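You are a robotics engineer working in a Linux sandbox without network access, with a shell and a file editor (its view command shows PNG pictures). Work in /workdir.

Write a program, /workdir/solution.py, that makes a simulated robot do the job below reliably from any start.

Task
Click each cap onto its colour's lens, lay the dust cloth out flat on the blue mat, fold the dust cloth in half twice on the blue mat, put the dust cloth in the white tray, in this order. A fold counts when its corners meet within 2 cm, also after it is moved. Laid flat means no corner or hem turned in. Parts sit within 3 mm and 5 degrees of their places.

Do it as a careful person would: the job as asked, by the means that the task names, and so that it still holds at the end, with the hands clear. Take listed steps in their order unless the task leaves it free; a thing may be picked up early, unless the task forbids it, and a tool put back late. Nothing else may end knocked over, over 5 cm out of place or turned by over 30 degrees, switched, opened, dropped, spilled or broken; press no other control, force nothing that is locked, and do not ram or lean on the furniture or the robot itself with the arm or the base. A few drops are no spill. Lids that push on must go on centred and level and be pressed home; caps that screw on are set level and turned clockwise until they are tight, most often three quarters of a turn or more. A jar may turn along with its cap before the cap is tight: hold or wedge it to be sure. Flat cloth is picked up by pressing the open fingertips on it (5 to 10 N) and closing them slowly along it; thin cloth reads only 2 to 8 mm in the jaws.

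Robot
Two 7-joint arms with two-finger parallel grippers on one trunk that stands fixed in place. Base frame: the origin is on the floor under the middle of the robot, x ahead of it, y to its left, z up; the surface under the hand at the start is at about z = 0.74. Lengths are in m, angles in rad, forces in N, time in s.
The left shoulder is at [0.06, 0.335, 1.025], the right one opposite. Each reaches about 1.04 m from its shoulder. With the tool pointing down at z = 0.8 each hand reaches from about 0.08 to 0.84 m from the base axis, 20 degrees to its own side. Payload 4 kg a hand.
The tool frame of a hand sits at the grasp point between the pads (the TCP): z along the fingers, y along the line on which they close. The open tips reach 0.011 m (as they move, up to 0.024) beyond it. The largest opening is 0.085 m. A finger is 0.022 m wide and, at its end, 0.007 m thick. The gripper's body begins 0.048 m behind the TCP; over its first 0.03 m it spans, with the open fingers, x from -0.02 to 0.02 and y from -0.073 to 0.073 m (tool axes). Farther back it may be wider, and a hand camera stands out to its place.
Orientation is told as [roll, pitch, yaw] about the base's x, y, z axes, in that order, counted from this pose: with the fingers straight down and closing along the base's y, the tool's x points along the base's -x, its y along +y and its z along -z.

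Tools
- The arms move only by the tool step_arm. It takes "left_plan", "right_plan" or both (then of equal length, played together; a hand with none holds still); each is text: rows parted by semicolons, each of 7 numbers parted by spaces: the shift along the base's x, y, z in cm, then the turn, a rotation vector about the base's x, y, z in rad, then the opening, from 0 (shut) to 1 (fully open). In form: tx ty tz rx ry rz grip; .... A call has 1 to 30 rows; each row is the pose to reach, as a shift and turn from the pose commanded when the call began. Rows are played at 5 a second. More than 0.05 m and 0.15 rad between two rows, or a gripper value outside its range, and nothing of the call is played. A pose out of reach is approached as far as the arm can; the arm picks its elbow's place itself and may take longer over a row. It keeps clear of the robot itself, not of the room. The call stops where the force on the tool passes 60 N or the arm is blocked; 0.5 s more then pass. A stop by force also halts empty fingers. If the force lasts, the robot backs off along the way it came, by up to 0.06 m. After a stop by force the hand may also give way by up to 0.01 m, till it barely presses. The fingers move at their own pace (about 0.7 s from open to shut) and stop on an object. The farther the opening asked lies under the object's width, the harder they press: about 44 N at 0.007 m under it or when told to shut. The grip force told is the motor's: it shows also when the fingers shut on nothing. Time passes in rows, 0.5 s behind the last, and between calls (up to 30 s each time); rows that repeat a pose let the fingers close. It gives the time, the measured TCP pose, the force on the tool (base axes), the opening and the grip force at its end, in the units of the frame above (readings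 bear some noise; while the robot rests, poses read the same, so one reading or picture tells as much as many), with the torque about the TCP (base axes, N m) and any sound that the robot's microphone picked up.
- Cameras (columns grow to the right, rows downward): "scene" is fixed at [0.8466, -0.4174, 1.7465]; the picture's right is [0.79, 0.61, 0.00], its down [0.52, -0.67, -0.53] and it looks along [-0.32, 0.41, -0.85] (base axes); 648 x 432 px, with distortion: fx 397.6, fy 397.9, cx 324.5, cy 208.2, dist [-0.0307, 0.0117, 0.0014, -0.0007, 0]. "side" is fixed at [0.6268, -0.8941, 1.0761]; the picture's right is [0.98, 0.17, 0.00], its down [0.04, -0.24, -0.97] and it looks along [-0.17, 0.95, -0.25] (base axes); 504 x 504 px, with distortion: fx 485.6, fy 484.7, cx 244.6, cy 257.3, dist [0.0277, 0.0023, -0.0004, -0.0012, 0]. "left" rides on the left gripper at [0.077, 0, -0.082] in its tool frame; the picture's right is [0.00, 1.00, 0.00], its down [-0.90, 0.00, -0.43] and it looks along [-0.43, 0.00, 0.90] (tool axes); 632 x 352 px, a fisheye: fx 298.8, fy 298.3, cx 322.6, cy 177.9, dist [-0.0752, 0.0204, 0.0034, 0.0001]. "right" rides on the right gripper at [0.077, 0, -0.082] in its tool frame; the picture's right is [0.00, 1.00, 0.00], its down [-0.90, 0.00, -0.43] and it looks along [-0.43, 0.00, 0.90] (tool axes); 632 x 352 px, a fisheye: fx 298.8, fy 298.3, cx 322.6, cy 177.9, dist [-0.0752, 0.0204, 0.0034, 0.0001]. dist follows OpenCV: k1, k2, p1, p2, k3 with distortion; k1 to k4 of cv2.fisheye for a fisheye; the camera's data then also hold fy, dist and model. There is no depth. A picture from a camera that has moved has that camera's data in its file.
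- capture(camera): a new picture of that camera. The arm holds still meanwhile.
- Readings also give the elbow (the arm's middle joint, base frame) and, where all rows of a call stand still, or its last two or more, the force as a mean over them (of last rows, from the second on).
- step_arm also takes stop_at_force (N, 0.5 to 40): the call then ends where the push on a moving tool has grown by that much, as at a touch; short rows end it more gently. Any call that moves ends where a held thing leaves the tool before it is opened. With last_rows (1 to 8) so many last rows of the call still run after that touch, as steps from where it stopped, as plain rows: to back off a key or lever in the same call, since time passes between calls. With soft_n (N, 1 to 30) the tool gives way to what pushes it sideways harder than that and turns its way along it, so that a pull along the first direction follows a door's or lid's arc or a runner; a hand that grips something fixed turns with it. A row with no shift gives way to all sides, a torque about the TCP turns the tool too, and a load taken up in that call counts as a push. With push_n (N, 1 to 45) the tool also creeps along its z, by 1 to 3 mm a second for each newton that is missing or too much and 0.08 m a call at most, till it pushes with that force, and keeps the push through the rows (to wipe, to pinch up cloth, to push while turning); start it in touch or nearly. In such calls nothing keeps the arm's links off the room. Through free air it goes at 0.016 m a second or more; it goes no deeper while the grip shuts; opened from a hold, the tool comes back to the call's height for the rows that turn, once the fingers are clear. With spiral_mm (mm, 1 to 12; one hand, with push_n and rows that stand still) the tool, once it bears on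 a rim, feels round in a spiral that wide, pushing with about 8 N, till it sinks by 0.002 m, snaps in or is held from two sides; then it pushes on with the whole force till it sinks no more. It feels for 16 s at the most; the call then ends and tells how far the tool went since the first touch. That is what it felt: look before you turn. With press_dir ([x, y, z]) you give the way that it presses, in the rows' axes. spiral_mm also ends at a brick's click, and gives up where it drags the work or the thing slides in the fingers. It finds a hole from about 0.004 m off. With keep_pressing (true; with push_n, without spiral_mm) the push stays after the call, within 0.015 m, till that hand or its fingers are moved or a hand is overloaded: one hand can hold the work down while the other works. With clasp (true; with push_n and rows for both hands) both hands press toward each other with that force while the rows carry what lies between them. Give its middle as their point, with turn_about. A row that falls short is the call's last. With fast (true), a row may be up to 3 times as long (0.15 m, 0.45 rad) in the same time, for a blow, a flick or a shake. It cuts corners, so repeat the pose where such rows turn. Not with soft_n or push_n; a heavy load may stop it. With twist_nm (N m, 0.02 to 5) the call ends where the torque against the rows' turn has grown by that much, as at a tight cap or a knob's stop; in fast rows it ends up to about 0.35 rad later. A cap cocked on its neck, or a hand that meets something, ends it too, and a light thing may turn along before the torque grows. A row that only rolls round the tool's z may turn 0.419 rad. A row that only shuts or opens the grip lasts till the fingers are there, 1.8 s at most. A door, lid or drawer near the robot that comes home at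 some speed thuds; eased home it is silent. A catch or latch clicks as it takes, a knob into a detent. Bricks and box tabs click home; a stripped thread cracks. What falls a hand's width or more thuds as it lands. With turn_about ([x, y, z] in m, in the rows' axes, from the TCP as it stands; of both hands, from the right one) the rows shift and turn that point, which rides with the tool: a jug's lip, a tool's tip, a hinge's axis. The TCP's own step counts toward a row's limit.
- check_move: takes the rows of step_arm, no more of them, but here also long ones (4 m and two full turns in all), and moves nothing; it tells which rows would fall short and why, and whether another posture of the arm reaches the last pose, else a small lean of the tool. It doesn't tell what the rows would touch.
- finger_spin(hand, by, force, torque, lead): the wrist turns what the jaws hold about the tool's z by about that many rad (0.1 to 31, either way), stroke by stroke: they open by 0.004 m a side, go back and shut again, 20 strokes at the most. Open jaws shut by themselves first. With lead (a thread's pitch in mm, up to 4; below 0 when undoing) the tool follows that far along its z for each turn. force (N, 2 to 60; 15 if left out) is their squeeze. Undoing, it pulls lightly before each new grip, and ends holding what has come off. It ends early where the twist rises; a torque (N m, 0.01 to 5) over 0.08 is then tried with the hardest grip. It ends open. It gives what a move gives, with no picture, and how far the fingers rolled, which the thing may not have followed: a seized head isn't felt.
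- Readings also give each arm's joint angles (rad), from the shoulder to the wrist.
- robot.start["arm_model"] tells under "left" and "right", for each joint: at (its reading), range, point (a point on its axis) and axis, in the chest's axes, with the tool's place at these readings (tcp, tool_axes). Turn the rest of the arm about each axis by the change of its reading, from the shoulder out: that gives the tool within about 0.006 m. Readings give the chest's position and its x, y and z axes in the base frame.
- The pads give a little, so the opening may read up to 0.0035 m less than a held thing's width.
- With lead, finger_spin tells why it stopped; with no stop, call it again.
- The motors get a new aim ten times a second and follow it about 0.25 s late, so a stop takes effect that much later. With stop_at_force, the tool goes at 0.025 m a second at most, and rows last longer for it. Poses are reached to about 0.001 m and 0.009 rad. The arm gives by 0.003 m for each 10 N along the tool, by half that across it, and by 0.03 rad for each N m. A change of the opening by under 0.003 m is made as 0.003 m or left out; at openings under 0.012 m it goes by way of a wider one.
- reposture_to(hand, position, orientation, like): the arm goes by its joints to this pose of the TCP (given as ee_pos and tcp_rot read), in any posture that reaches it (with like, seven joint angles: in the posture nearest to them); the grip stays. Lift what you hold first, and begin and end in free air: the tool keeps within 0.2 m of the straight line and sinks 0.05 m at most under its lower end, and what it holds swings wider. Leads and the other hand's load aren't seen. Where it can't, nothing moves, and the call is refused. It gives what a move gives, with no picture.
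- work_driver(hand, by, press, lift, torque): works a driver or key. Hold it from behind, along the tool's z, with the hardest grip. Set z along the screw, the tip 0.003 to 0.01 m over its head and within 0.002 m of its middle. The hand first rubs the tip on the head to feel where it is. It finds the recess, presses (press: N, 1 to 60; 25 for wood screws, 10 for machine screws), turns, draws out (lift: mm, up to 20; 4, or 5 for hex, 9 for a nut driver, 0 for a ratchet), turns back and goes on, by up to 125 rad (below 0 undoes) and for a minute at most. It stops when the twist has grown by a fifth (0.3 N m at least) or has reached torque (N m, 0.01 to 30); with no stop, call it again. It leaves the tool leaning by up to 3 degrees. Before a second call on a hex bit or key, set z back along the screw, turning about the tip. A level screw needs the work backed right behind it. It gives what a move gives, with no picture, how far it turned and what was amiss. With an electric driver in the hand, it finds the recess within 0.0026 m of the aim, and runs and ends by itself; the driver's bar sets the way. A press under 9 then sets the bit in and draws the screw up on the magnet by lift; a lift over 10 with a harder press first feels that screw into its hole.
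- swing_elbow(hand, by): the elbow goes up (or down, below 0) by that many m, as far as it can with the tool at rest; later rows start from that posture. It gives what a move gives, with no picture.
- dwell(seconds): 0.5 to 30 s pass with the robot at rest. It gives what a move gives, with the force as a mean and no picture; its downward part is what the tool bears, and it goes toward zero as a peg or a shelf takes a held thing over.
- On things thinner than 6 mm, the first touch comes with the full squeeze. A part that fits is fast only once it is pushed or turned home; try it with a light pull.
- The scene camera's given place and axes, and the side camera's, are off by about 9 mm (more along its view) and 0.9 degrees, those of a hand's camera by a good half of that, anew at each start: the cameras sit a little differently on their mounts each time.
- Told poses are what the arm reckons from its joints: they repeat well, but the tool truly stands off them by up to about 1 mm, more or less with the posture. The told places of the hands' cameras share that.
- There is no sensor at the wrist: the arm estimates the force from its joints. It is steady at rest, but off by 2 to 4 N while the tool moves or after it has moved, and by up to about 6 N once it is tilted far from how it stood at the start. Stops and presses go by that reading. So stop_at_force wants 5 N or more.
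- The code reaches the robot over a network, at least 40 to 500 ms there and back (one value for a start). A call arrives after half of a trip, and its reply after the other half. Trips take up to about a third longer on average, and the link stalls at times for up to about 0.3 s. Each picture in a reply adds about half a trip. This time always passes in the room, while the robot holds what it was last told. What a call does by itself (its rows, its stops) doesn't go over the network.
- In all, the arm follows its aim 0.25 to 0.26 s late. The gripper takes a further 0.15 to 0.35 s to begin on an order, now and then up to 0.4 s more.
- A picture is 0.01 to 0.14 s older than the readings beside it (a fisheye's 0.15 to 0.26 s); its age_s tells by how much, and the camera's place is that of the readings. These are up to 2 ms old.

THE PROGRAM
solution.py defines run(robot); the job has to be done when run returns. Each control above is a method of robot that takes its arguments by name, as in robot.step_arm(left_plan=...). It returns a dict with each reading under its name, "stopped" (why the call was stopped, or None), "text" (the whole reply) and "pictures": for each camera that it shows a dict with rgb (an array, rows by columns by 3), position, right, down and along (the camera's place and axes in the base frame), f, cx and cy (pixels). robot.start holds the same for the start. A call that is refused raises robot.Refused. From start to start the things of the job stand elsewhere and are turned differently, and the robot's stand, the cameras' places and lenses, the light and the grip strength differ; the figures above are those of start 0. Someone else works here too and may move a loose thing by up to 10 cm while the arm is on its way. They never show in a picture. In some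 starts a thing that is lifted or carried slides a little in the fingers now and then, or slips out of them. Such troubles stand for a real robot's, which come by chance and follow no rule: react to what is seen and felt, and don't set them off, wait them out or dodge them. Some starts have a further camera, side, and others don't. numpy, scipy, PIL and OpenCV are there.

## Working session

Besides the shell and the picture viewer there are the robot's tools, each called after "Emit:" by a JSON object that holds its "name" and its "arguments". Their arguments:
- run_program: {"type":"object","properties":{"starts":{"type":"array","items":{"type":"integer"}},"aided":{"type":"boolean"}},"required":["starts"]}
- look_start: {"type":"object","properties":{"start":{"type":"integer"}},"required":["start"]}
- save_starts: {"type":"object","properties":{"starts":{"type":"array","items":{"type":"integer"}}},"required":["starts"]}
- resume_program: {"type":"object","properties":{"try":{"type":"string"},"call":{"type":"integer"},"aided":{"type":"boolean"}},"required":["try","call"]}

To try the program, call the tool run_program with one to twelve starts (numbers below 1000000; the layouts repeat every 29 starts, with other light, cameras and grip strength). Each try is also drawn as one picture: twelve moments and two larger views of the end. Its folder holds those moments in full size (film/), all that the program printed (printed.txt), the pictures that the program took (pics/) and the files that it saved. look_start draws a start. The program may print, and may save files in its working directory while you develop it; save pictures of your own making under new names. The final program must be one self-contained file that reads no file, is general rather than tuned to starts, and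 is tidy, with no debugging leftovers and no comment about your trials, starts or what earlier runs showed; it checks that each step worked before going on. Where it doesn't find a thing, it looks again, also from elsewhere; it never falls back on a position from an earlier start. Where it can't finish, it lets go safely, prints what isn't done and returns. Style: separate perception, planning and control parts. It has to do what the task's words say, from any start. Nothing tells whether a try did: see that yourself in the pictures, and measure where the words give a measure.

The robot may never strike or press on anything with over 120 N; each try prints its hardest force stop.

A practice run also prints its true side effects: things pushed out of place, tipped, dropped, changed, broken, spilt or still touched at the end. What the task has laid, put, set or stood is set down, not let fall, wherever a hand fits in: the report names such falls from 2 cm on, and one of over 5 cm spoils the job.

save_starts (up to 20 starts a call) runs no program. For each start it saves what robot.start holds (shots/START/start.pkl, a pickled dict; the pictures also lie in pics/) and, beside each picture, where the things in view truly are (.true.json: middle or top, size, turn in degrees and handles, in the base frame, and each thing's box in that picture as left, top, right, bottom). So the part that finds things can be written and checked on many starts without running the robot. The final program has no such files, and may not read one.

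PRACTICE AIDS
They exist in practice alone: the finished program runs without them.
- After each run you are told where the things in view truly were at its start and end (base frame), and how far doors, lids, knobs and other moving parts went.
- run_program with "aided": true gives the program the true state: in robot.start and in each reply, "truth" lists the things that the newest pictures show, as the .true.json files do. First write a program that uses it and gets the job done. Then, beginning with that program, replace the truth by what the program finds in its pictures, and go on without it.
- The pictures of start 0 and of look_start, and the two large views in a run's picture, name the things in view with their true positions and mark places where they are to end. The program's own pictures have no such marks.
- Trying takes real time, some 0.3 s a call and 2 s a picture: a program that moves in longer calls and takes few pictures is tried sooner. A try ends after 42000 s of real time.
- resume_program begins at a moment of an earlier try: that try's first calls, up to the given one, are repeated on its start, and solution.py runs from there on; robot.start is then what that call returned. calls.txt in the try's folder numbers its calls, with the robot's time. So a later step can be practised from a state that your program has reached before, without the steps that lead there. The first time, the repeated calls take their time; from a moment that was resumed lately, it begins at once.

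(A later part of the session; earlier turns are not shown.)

Emit:
{"name": "run_program", "arguments": {"starts": [1051,1053,1059,1060,1061,1062,1063,1064,1065,1066,1067,1068]}}

```text
start 1051: the program ran to its end; ended at 521 s after 256 calls; force stops 0; side effects: none; picture: runs/211_start1051/film.png
truly, at the start (base frame, m): purple lens cap middle [0.68, -0.535, 0.746], turned -69.0 degrees; red lens cap middle [0.608, -0.531, 0.746], turned 180.0 degrees; yellow lens cap middle [0.454, -0.494, 0.746], turned 151.0 degrees; green lens cap middle [0.766, -0.503, 0.746], turned -88.0 degrees; blue lens cap middle [0.524, -0.535, 0.746], turned -81.0 degrees; dust cloth middle [0.64, -0.094, 0.751], its own corners [[0.561, -0.318, 0.743], [0.692, -0.219, 0.743], [0.725, 0.125, 0.762], [0.61, 0.031, 0.743]], 39% lying open; blue mat top [0.675, -0.11, 0.742], turned -90.0 degrees; white tray top [0.675, 0.291, 0.744], turned -87.0 degrees; chamber cover middle [0.58, -0.67, 0.757], turned -90.0 degrees
truly, at the end (base frame, m): purple lens cap middle [0.503, -0.42, 0.776], turned -45.0 degrees; red lens cap middle [0.555, -0.42, 0.782], turned -163.0 degrees; yellow lens cap middle [0.611, -0.42, 0.79], turned 180.0 degrees; green lens cap middle [0.67, -0.42, 0.778], turned -82.0 degrees; blue lens cap middle [0.733, -0.42, 0.786], turned -29.0 degrees; dust cloth middle [0.671, 0.29, 0.748], its own corners [[0.565, 0.348, 0.746], [0.567, 0.347, 0.749], [0.569, 0.341, 0.751], [0.571, 0.349, 0.745]], 27% lying open; blue mat top [0.675, -0.11, 0.742], turned -90.0 degrees; white tray top [0.675, 0.291, 0.744], turned -87.0 degrees; white tray middle [0.675, 0.291, 0.755], turned -87.0 degrees; chamber cover middle [0.58, -0.67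, 0.757], turned -90.0 degrees; scrap tray middle [0.72, -0.67, 0.751], turned -90.0 degrees
Done: the lenses are capped and the folded cloth is in the tray.

start 1053: the program ran to its end; ended at 498 s after 298 calls; force stops 0; side effects: none; picture: runs/211_start1053/film.png
truly, at the start (base frame, m): purple lens cap middle [0.485, -0.581, 0.746], turned -110.0 degrees; red lens cap middle [0.679, -0.479, 0.746], turned 103.0 degrees; yellow lens cap middle [0.658, -0.418, 0.746], turned -49.0 degrees; green lens cap middle [0.75, -0.443, 0.746], turned 30.0 degrees; blue lens cap middle [0.543, -0.479, 0.746], turned -11.0 degrees; dust cloth middle [0.638, -0.034, 0.751], its own corners [[0.515, -0.236, 0.743], [0.662, -0.167, 0.743], [0.77, 0.16, 0.762], [0.636, 0.094, 0.743]], 39% lying open; blue mat top [0.675, -0.06, 0.742], turned -90.0 degrees; white tray top [0.581, 0.329, 0.744], turned -91.0 degrees; chamber cover middle [0.58, -0.62, 0.757], turned -90.0 degrees; scrap tray middle [0.72, -0.62, 0.751], turned -90.0 degrees
truly, at the end (base frame, m): purple lens cap middle [0.503, -0.37, 0.776], turned -134.0 degrees; red lens cap middle [0.555, -0.37, 0.782], turned 148.0 degrees; yellow lens cap middle [0.611, -0.37, 0.79], turned -37.0 degrees; green lens cap middle [0.67, -0.37, 0.778], turned 22.0 degrees; blue lens cap middle [0.733, -0.37, 0.786], turned 75.0 degrees; dust cloth middle [0.573, 0.329, 0.751], its own corners [[0.477, 0.396, 0.746], [0.477, 0.4, 0.748], [0.479, 0.392, 0.75], [0.48, 0.397, 0.745]], 26% lying open; blue mat top [0.675, -0.06, 0.742], turned -90.0 degrees; white tray top [0.581, 0.329, 0.744], turned -91.0 degrees; white tray middle [0.581, 0.329, 0.755], turned -91.0 degrees; chamber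 cover middle [0.58, -0.62, 0.757], turned -90.0 degrees; scrap tray middle [0.72, -0.62, 0.751], turned -90.0 degrees
green cap: it has slid in the fingers
Done: the lenses are capped and the folded cloth is in the tray.

start 1059: the program ran to its end; ended at 561 s after 280 calls; force stops 0; side effects: none; picture: runs/211_start1059/film.png
truly, at the start (base frame, m): purple lens cap middle [0.767, -0.327, 0.746], turned -67.0 degrees; red lens cap middle [0.717, -0.381, 0.746], turned 104.0 degrees; yellow lens cap middle [0.521, -0.349, 0.746], turned 33.0 degrees; green lens cap middle [0.631, -0.349, 0.746], turned -150.0 degrees; blue lens cap middle [0.485, -0.419, 0.746], turned 28.0 degrees; dust cloth middle [0.71, 0.036, 0.751], its own corners [[0.611, -0.18, 0.743], [0.752, -0.093, 0.743], [0.816, 0.244, 0.763], [0.692, 0.162, 0.743]], 39% lying open; blue mat top [0.675, 0.04, 0.742], turned -90.0 degrees; white tray top [0.623, 0.428, 0.744], turned -96.0 degrees; chamber cover middle [0.58, -0.52, 0.757], turned -90.0 degrees; scrap tray middle [0.72, -0.52, 0.751], turned -90.0 degrees
truly, at the end (base frame, m): purple lens cap middle [0.503, -0.27, 0.776], turned -57.0 degrees; red lens cap middle [0.555, -0.27, 0.782], turned 58.0 degrees; yellow lens cap middle [0.611, -0.27, 0.79], turned 33.0 degrees; green lens cap middle [0.67, -0.27, 0.778], turned -145.0 degrees; blue lens cap middle [0.733, -0.27, 0.786], turned 125.0 degrees; dust cloth middle [0.614, 0.424, 0.75], its own corners [[0.519, 0.496, 0.747], [0.515, 0.493, 0.747], [0.516, 0.49, 0.751], [0.52, 0.487, 0.745]], 26% lying open; blue mat top [0.675, 0.04, 0.742], turned -90.0 degrees; white tray top [0.623, 0.428, 0.744], turned -96.0 degrees; chamber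 cover middle [0.58, -0.52, 0.757], turned -90.0 degrees; white tray middle [0.623, 0.428, 0.755], turned -96.0 degrees; scrap tray middle [0.72, -0.52, 0.751], turned -90.0 degrees
cloth: the fingers missed the middle of an edge
Done: the lenses are capped and the folded cloth is in the tray.

start 1060: the program ran to its end; ended at 542 s after 264 calls; force stops 0; side effects: none; picture: runs/211_start1060/film.png
truly, at the start (base frame, m): purple lens cap middle [0.706, -0.499, 0.746], turned -89.0 degrees; red lens cap middle [0.452, -0.415, 0.746], turned -119.0 degrees; yellow lens cap middle [0.492, -0.471, 0.746], turned -95.0 degrees; green lens cap middle [0.705, -0.439, 0.746], turned -173.0 degrees; blue lens cap middle [0.552, -0.482, 0.746], turned 83.0 degrees; dust cloth middle [0.701, -0.036, 0.751], its own corners [[0.581, -0.241, 0.743], [0.729, -0.167, 0.743], [0.83, 0.16, 0.762], [0.697, 0.092, 0.743]], 38% lying open; blue mat top [0.675, -0.06, 0.742], turned -90.0 degrees; white tray top [0.58, 0.315, 0.744], turned -90.0 degrees; chamber cover middle [0.58, -0.62, 0.757], turned -90.0 degrees; white tray middle [0.58, 0.315, 0.755], turned -90.0 degrees; scrap tray middle [0.72, -0.62, 0.751], turned -90.0 degrees
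truly, at the end (base frame, m): purple lens cap middle [0.503, -0.37, 0.776], turned -58.0 degrees; red lens cap middle [0.555, -0.37, 0.782], turned -135.0 degrees; yellow lens cap middle [0.611, -0.37, 0.79], turned -85.0 degrees; green lens cap middle [0.67, -0.37, 0.778], turned -167.0 degrees; blue lens cap middle [0.733, -0.37, 0.786], turned 175.0 degrees; dust cloth middle [0.575, 0.314, 0.748], its own corners [[0.473, 0.375, 0.746], [0.473, 0.378, 0.75], [0.476, 0.371, 0.752], [0.479, 0.377, 0.745]], 26% lying open; blue mat top [0.675, -0.06, 0.742], turned -90.0 degrees; white tray top [0.58, 0.315, 0.744], turned -90.0 degrees; white tray middle [0.58, 0.315, 0.755], turned -90.0 degrees; chamber cover middle [0.58, -0.62, 0.757], turned -90.0 degrees; scrap tray middle [0.72, -0.62, 0.751], turned -90.0 degrees
purple cap: it was not between the fingers
Done: the lenses are capped and the folded cloth is in the tray.

start 1061: the program ran to its end; ended at 537 s after 284 calls; force stops 0; side effects: none; picture: runs/211_start1061/film.png
truly, at the start (base frame, m): purple lens cap middle [0.741, -0.307, 0.746], turned -53.0 degrees; red lens cap middle [0.626, -0.312, 0.746], turned -160.0 degrees; yellow lens cap middle [0.471, -0.359, 0.746], turned -129.0 degrees; green lens cap middle [0.684, -0.345, 0.746], turned -88.0 degrees; blue lens cap middle [0.558, -0.326, 0.746], turned -156.0 degrees; dust cloth middle [0.643, 0.06, 0.751], its own corners [[0.528, -0.148, 0.743], [0.673, -0.072, 0.743], [0.766, 0.26, 0.762], [0.635, 0.188, 0.743]], 38% lying open; blue mat top [0.675, 0.09, 0.742], turned -90.0 degrees; white tray top [0.649, 0.485, 0.744], turned -91.0 degrees; chamber cover middle [0.58, -0.47, 0.757], turned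 -90.0 degrees; scrap tray middle [0.72, -0.47, 0.751], turned -90.0 degrees
truly, at the end (base frame, m): purple lens cap middle [0.503, -0.22, 0.776], turned -59.0 degrees; red lens cap middle [0.555, -0.22, 0.782], turned -146.0 degrees; yellow lens cap middle [0.611, -0.22, 0.79], turned -141.0 degrees; green lens cap middle [0.67, -0.22, 0.778], turned -82.0 degrees; blue lens cap middle [0.733, -0.22, 0.786], turned -71.0 degrees; dust cloth middle [0.644, 0.485, 0.748], its own corners [[0.545, 0.552, 0.746], [0.545, 0.554, 0.748], [0.546, 0.547, 0.75], [0.548, 0.55, 0.745]], 26% lying open; blue mat top [0.675, 0.09, 0.742], turned -90.0 degrees; white tray top [0.649, 0.485, 0.744], turned -91.0 degrees; chamber cover middle [0.58, -0.47, 0.757], turned -90.0 degrees; white tray middle [0.649, 0.485, 0.755], turned -91.0 degrees; scrap tray middle [0.72, -0.47, 0.751], turned -90.0 degrees
red cap: it left the fingers on the way
red cap: it is not on its lens
Done: the lenses are capped and the folded cloth is in the tray.

start 1062: the program ran to its end; ended at 775 s after 448 calls; force stops 0; side effects: none; picture: runs/211_start1062/film.png
truly, at the start (base frame, m): purple lens cap middle [0.727, -0.337, 0.746], turned -113.0 degrees; red lens cap middle [0.519, -0.385, 0.746], turned -164.0 degrees; yellow lens cap middle [0.534, -0.296, 0.746], turned -81.0 degrees; green lens cap middle [0.755, -0.277, 0.746], turned -100.0 degrees; blue lens cap middle [0.658, -0.305, 0.746], turned -133.0 degrees; dust cloth middle [0.684, 0.084, 0.751], its own corners [[0.506, -0.074, 0.743], [0.669, -0.048, 0.743], [0.872, 0.226, 0.765], [0.718, 0.208, 0.743]], 39% lying open; blue mat top [0.675, 0.09, 0.742], turned -90.0 degrees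; white tray top [0.613, 0.477, 0.744], turned -92.0 degrees; chamber cover middle [0.58, -0.47, 0.757], turned -90.0 degrees; white tray middle [0.613, 0.477, 0.755], turned -92.0 degrees; scrap tray middle [0.72, -0.47, 0.751], turned -90.0 degrees
truly, at the end (base frame, m): purple lens cap middle [0.503, -0.22, 0.776], turned -74.0 degrees; red lens cap middle [0.555, -0.22, 0.782], turned -91.0 degrees; yellow lens cap middle [0.611, -0.22, 0.79], turned -78.0 degrees; green lens cap middle [0.67, -0.22, 0.778], turned -105.0 degrees; blue lens cap middle [0.733, -0.22, 0.786], turned -110.0 degrees; dust cloth middle [0.607, 0.472, 0.749], its own corners [[0.507, 0.537, 0.746], [0.506, 0.539, 0.748], [0.508, 0.532, 0.751], [0.514, 0.536, 0.745]], 26% lying open; blue mat top [0.675, 0.09, 0.742], turned -90.0 degrees; white tray top [0.613, 0.477, 0.744], turned -92.0 degrees; chamber cover middle [0.581, -0.47, 0.757], turned -91.0 degrees; white tray middle [0.613, 0.477, 0.755], turned -92.0 degrees; scrap tray middle [0.72, -0.47, 0.751], turned -90.0 degrees
red cap: it left the fingers on the way
red cap: it is not on its lens
yellow cap: it was not between the fingers
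cloth: the fingers missed the middle of an edge
cloth: the fingers missed the middle of an edge
Done: the lenses are capped and the folded cloth is in the tray.

start 1063: the program ran to its end; ended at 662 s after 383 calls; force stops 0; side effects: none; picture: runs/211_start1063/film.png
truly, at the start (base frame, m): purple lens cap middle [0.697, -0.362, 0.746], turned -93.0 degrees; red lens cap middle [0.475, -0.321, 0.746], turned 180.0 degrees; yellow lens cap middle [0.464, -0.442, 0.746], turned -165.0 degrees; green lens cap middle [0.627, -0.381, 0.746], turned 180.0 degrees; blue lens cap middle [0.546, -0.368, 0.746], turned -74.0 degrees; dust cloth middle [0.65, 0.018, 0.751], its own corners [[0.575, -0.207, 0.743], [0.704, -0.106, 0.743], [0.732, 0.238, 0.761], [0.619, 0.142, 0.743]], 38% lying open; blue mat top [0.675, 0.04, 0.742], turned -90.0 degrees; white tray top [0.661, 0.414, 0.744], turned -90.0 degrees; chamber cover middle [0.58, -0.52, 0.757], turned -90.0 degrees
truly, at the end (base frame, m): purple lens cap middle [0.503, -0.27, 0.776], turned 61.0 degrees; red lens cap middle [0.555, -0.27, 0.782], turned -163.0 degrees; yellow lens cap middle [0.611, -0.27, 0.79], turned -169.0 degrees; green lens cap middle [0.67, -0.27, 0.778], turned 180.0 degrees; blue lens cap middle [0.733, -0.27, 0.786], turned -123.0 degrees; dust cloth middle [0.652, 0.412, 0.748], its own corners [[0.551, 0.479, 0.746], [0.553, 0.481, 0.751], [0.555, 0.475, 0.753], [0.557, 0.477, 0.745]], 28% lying open; blue mat top [0.675, 0.04, 0.742], turned -90.0 degrees; white tray top [0.661, 0.414, 0.744], turned -90.0 degrees; chamber cover middle [0.58, -0.52, 0.757], turned -90.0 degrees; white tray middle [0.661, 0.414, 0.755], turned -90.0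 degrees; scrap tray middle [0.72, -0.52, 0.751], turned -90.0 degrees
purple cap: it left the fingers on the way
purple cap: it is not on its lens
yellow cap: it has slid in the fingers
Done: the lenses are capped and the folded cloth is in the tray.

start 1064: the program ran to its end; ended at 478 s after 257 calls; force stops 0; side effects: none; picture: runs/211_start1064/film.png
truly, at the start (base frame, m): purple lens cap middle [0.679, -0.394, 0.746], turned -60.0 degrees; red lens cap middle [0.584, -0.353, 0.746], turned -91.0 degrees; yellow lens cap middle [0.474, -0.479, 0.746], turned 30.0 degrees; green lens cap middle [0.746, -0.381, 0.746], turned 132.0 degrees; blue lens cap middle [0.493, -0.363, 0.746], turned -162.0 degrees; dust cloth middle [0.616, 0.021, 0.751], its own corners [[0.486, -0.178, 0.743], [0.635, -0.114, 0.743], [0.755, 0.211, 0.76], [0.618, 0.148, 0.743]], 39% lying open; blue mat top [0.675, 0.04, 0.742], turned -90.0 degrees; white tray top [0.613, 0.445, 0.744], turned -89.0 degrees; chamber cover middle [0.58, -0.52, 0.757], turned -90.0 degrees
truly, at the end (base frame, m): purple lens cap middle [0.503, -0.27, 0.776], turned -94.0 degrees; red lens cap middle [0.555, -0.27, 0.782], turned -99.0 degrees; yellow lens cap middle [0.611, -0.27, 0.79], turned 23.0 degrees; green lens cap middle [0.67, -0.27, 0.778], turned 161.0 degrees; blue lens cap middle [0.733, -0.27, 0.786], turned -92.0 degrees; dust cloth middle [0.611, 0.445, 0.75], its own corners [[0.503, 0.501, 0.746], [0.505, 0.501, 0.748], [0.51, 0.496, 0.751], [0.512, 0.503, 0.745]], 27% lying open; blue mat top [0.675, 0.04, 0.742], turned -90.0 degrees; white tray top [0.613, 0.445, 0.744], turned -89.0 degrees; chamber cover middle [0.58, -0.52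, 0.757], turned -90.0 degrees; white tray middle [0.613, 0.445, 0.755], turned -89.0 degrees; scrap tray middle [0.72, -0.52, 0.751], turned -90.0 degrees
Done: the lenses are capped and the folded cloth is in the tray.

start 1065: the program ran to its end; ended at 469 s after 264 calls; force stops 0; side effects: none; picture: runs/211_start1065/film.png
truly, at the start (base frame, m): purple lens cap middle [0.69, -0.371, 0.746], turned 178.0 degrees; red lens cap middle [0.614, -0.418, 0.746], turned 17.0 degrees; yellow lens cap middle [0.455, -0.388, 0.746], turned -31.0 degrees; green lens cap middle [0.677, -0.439, 0.746], turned -78.0 degrees; blue lens cap middle [0.513, -0.452, 0.746], turned -177.0 degrees; dust cloth middle [0.7, -0.01, 0.751], its own corners [[0.552, -0.195, 0.743], [0.706, -0.146, 0.743], [0.856, 0.166, 0.761], [0.714, 0.117, 0.743]], 39% lying open; blue mat top [0.675, -0.01, 0.742], turned -90.0 degrees; white tray top [0.629, 0.379, 0.744], turned -88.0 degrees; chamber cover middle [0.58, -0.57, 0.757], turned -90.0 degrees; white tray middle [0.629, 0.379, 0.755], turned -88.0 degrees
truly, at the end (base frame, m): purple lens cap middle [0.503, -0.32, 0.776], turned 161.0 degrees; red lens cap middle [0.555, -0.32, 0.782], turned 18.0 degrees; yellow lens cap middle [0.611, -0.32, 0.79], turned -4.0 degrees; green lens cap middle [0.67, -0.32, 0.778], turned -72.0 degrees; blue lens cap middle [0.733, -0.32, 0.786], turned -96.0 degrees; dust cloth middle [0.623, 0.378, 0.748], its own corners [[0.519, 0.441, 0.746], [0.521, 0.442, 0.749], [0.523, 0.435, 0.751], [0.526, 0.44, 0.745]], 27% lying open; blue mat top [0.675, -0.01, 0.742], turned -90.0 degrees; white tray top [0.629, 0.379, 0.744], turned -88.0 degrees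; white tray middle [0.629, 0.379, 0.755], turned -88.0 degrees; chamber cover middle [0.58, -0.57, 0.757], turned -90.0 degrees; scrap tray middle [0.72, -0.57, 0.751], turned -90.0 degrees
Done: the lenses are capped and the folded cloth is in the tray.

start 1066: the program ran to its end; ended at 460 s after 265 calls; force stops 0; side effects: none; picture: runs/211_start1066/film.png
truly, at the start (base frame, m): purple lens cap middle [0.686, -0.349, 0.746], turned -92.0 degrees; red lens cap middle [0.636, -0.276, 0.746], turned 179.0 degrees; yellow lens cap middle [0.502, -0.295, 0.746], turned 2.0 degrees; green lens cap middle [0.758, -0.297, 0.746], turned -171.0 degrees; blue lens cap middle [0.577, -0.314, 0.746], turned 171.0 degrees; dust cloth middle [0.655, 0.071, 0.751], its own corners [[0.531, -0.133, 0.743], [0.678, -0.063, 0.743], [0.788, 0.265, 0.762], [0.653, 0.198, 0.743]], 39% lying open; blue mat top [0.675, 0.09, 0.742], turned -90.0 degrees; white tray top [0.582, 0.48, 0.744], turned -90.0 degrees; chamber cover middle [0.58, -0.47, 0.757], turned -90.0 degrees; scrap tray middle [0.72, -0.47, 0.751], turned -90.0 degrees
truly, at the end (base frame, m): purple lens cap middle [0.503, -0.22, 0.776], turned -126.0 degrees; red lens cap middle [0.555, -0.22, 0.782], turned -175.0 degrees; yellow lens cap middle [0.611, -0.22, 0.79], turned 25.0 degrees; green lens cap middle [0.67, -0.22, 0.778], turned -164.0 degrees; blue lens cap middle [0.733, -0.22, 0.786], turned -97.0 degrees; dust cloth middle [0.575, 0.477, 0.748], its own corners [[0.471, 0.541, 0.745], [0.469, 0.536, 0.751], [0.475, 0.532, 0.752], [0.48, 0.541, 0.745]], 27% lying open; blue mat top [0.675, 0.09, 0.742], turned -90.0 degrees; white tray top [0.582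, 0.48, 0.744], turned -90.0 degrees; chamber cover middle [0.58, -0.47, 0.757], turned -90.0 degrees; white tray middle [0.582, 0.48, 0.755], turned -90.0 degrees; scrap tray middle [0.72, -0.47, 0.751], turned -90.0 degrees
Done: the lenses are capped and the folded cloth is in the tray.

start 1067: the program ran to its end; ended at 405 s after 270 calls; force stops 0; side effects: none; picture: runs/211_start1067/film.png
truly, at the start (base frame, m): purple lens cap middle [0.77, -0.499, 0.746], turned 80.0 degrees; red lens cap middle [0.753, -0.433, 0.746], turned 13.0 degrees; yellow lens cap middle [0.481, -0.471, 0.746], turned -97.0 degrees; green lens cap middle [0.671, -0.453, 0.746], turned 61.0 degrees; blue lens cap middle [0.569, -0.453, 0.746], turned -61.0 degrees; dust cloth middle [0.667, -0.033, 0.751], its own corners [[0.587, -0.256, 0.743], [0.718, -0.159, 0.743], [0.754, 0.185, 0.762], [0.638, 0.092, 0.743]], 38% lying open; blue mat top [0.675, -0.06, 0.742], turned -90.0 degrees; white tray top [0.698, 0.343, 0.744], turned -88.0 degrees; chamber cover middle [0.58, -0.62, 0.757], turned -90.0 degrees; scrap tray middle [0.72, -0.62, 0.751], turned -90.0 degrees
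truly, at the end (base frame, m): purple lens cap middle [0.503, -0.37, 0.776], turned 97.0 degrees; red lens cap middle [0.555, -0.37, 0.782], turned 28.0 degrees; yellow lens cap middle [0.611, -0.37, 0.79], turned -39.0 degrees; green lens cap middle [0.67, -0.37, 0.778], turned 72.0 degrees; blue lens cap middle [0.733, -0.37, 0.786], turned 8.0 degrees; dust cloth middle [0.693, 0.349, 0.751], its own corners [[0.581, 0.392, 0.746], [0.588, 0.401, 0.749], [0.59, 0.397, 0.752], [0.59, 0.394, 0.745]], 26% lying open; blue mat top [0.675, -0.06, 0.742], turned -90.0 degrees; white tray top [0.698, 0.343, 0.744], turned -88.0 degrees; white tray middle [0.698, 0.343, 0.755], turned -88.0 degrees; chamber cover middle [0.58, -0.62, 0.757], turned -90.0 degrees; scrap tray middle [0.72, -0.62, 0.751], turned -90.0 degrees
Done: the lenses are capped and the folded cloth is in the tray.

start 1068: the program ran to its end; ended at 498 s after 266 calls; force stops 0; side effects: none; picture: runs/211_start1068/film.png
truly, at the start (base frame, m): purple lens cap middle [0.737, -0.281, 0.746], turned 178.0 degrees; red lens cap middle [0.675, -0.32, 0.746], turned 43.0 degrees; yellow lens cap middle [0.489, -0.391, 0.746], turned 9.0 degrees; green lens cap middle [0.75, -0.342, 0.746], turned 60.0 degrees; blue lens cap middle [0.565, -0.327, 0.746], turned 80.0 degrees; dust cloth middle [0.715, 0.074, 0.751], its own corners [[0.553, -0.098, 0.743], [0.712, -0.061, 0.743], [0.885, 0.237, 0.761], [0.74, 0.2, 0.743]], 39% lying open; blue mat top [0.675, 0.09, 0.742], turned -90.0 degrees; white tray top [0.649, 0.489, 0.744], turned -89.0 degrees; chamber cover middle [0.58, -0.47, 0.757], turned -90.0 degrees; scrap tray middle [0.72, -0.47, 0.751],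 turned -90.0 degrees
truly, at the end (base frame, m): purple lens cap middle [0.503, -0.22, 0.776], turned 165.0 degrees; red lens cap middle [0.555, -0.22, 0.782], turned 37.0 degrees; yellow lens cap middle [0.611, -0.22, 0.79], turned -7.0 degrees; green lens cap middle [0.67, -0.22, 0.778], turned 77.0 degrees; blue lens cap middle [0.733, -0.22, 0.786], turned 132.0 degrees; dust cloth middle [0.642, 0.489, 0.748], its own corners [[0.539, 0.552, 0.746], [0.54, 0.554, 0.75], [0.544, 0.547, 0.752], [0.546, 0.552, 0.745]], 27% lying open; blue mat top [0.675, 0.09, 0.742], turned -90.0 degrees; white tray top [0.649, 0.489, 0.744], turned -89.0 degrees; chamber cover middle [0.58, -0.47, 0.757], turned -90.0 degrees; white tray middle [0.649, 0.489, 0.755], turned -89.0 degrees; scrap tray middle [0.72, -0.47, 0.751], turned -90.0 degrees
Done: the lenses are capped and the folded cloth is in the tray.
```

```bash
cd /workdir && python3 - <<'EOF'
import numpy as np
C={1051:[[0.565,0.348,0.746],[0.567,0.347,0.749],[0.569,0.341,0.751],[0.571,0.349,0.745]],1053:[[0.477,0.396,0.746],[0.477,0.4,0.748],[0.479,0.392,0.75],[0.48,0.397,0.745]],
1059:[[0.519,0.496,0.747],[0.515,0.493,0.747],[0.516,0.49,0.751],[0.52,0.487,0.745]],1060:[[0.473,0.375,0.746],[0.473,0.378,0.75],[0.476,0.371,0.752],[0.479,0.377,0.745]],
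1061:[[0.545,0.552,0.746],[0.545,0.554,0.748],[0.546,0.547,0.75],[0.548,0.55,0.745]],1062:[[0.507,0.537,0.746],[0.506,0.539,0.748],[0.508,0.532,0.751],[0.514,0.536,0.745]],
1063:[[0.551,0.479,0.746],[0.553,0.481,0.751],[0.555,0.475,0.753],[0.557,0.477,0.745]],1064:[[0.503,0.501,0.746],[0.505,0.501,0.748],[0.51,0.496,0.751],[0.512,0.503,0.745]],
1065:[[0.519,0.441,0.746],[0.521,0.442,0.749],[0.523,0.435,0.751],[0.526,0.44,0.745]],1066:[[0.471,0.541,0.745],[0.469,0.536,0.751],[0.475,0.532,0.752],[0.48,0.541,0.745]],
1067:[[0.581,0.392,0.746],[0.588,0.401,0.749],[0.59,0.397,0.752],[0.59,0.394,0.745]],1068:[[0.539,0.552,0.746],[0.54,0.554,0.75],[0.544,0.547,0.752],[0.546,0.552,0.745]]}
print({s:round(1000*np.linalg.norm(np.array(k)[:,None]-np.array(k)[None],axis=2).max()) for s,k in C.items()})
EOF
cmp solution.py dev/solution_211.py; grep -n -i "debug\|# DEV\|open(\|pickle\|truth\|log(" solution.py; awk 'length>135' solution.py | wc -l
```

```text
{1051: 10, 1053: 8, 1059: 9, 1060: 10, 1061: 7, 1062: 9, 1063: 9, 1064: 10, 1065: 9, 1066: 13, 1067: 12, 1068: 9}
740:    tint = np.log(2 * blue / (red + green))
0
```

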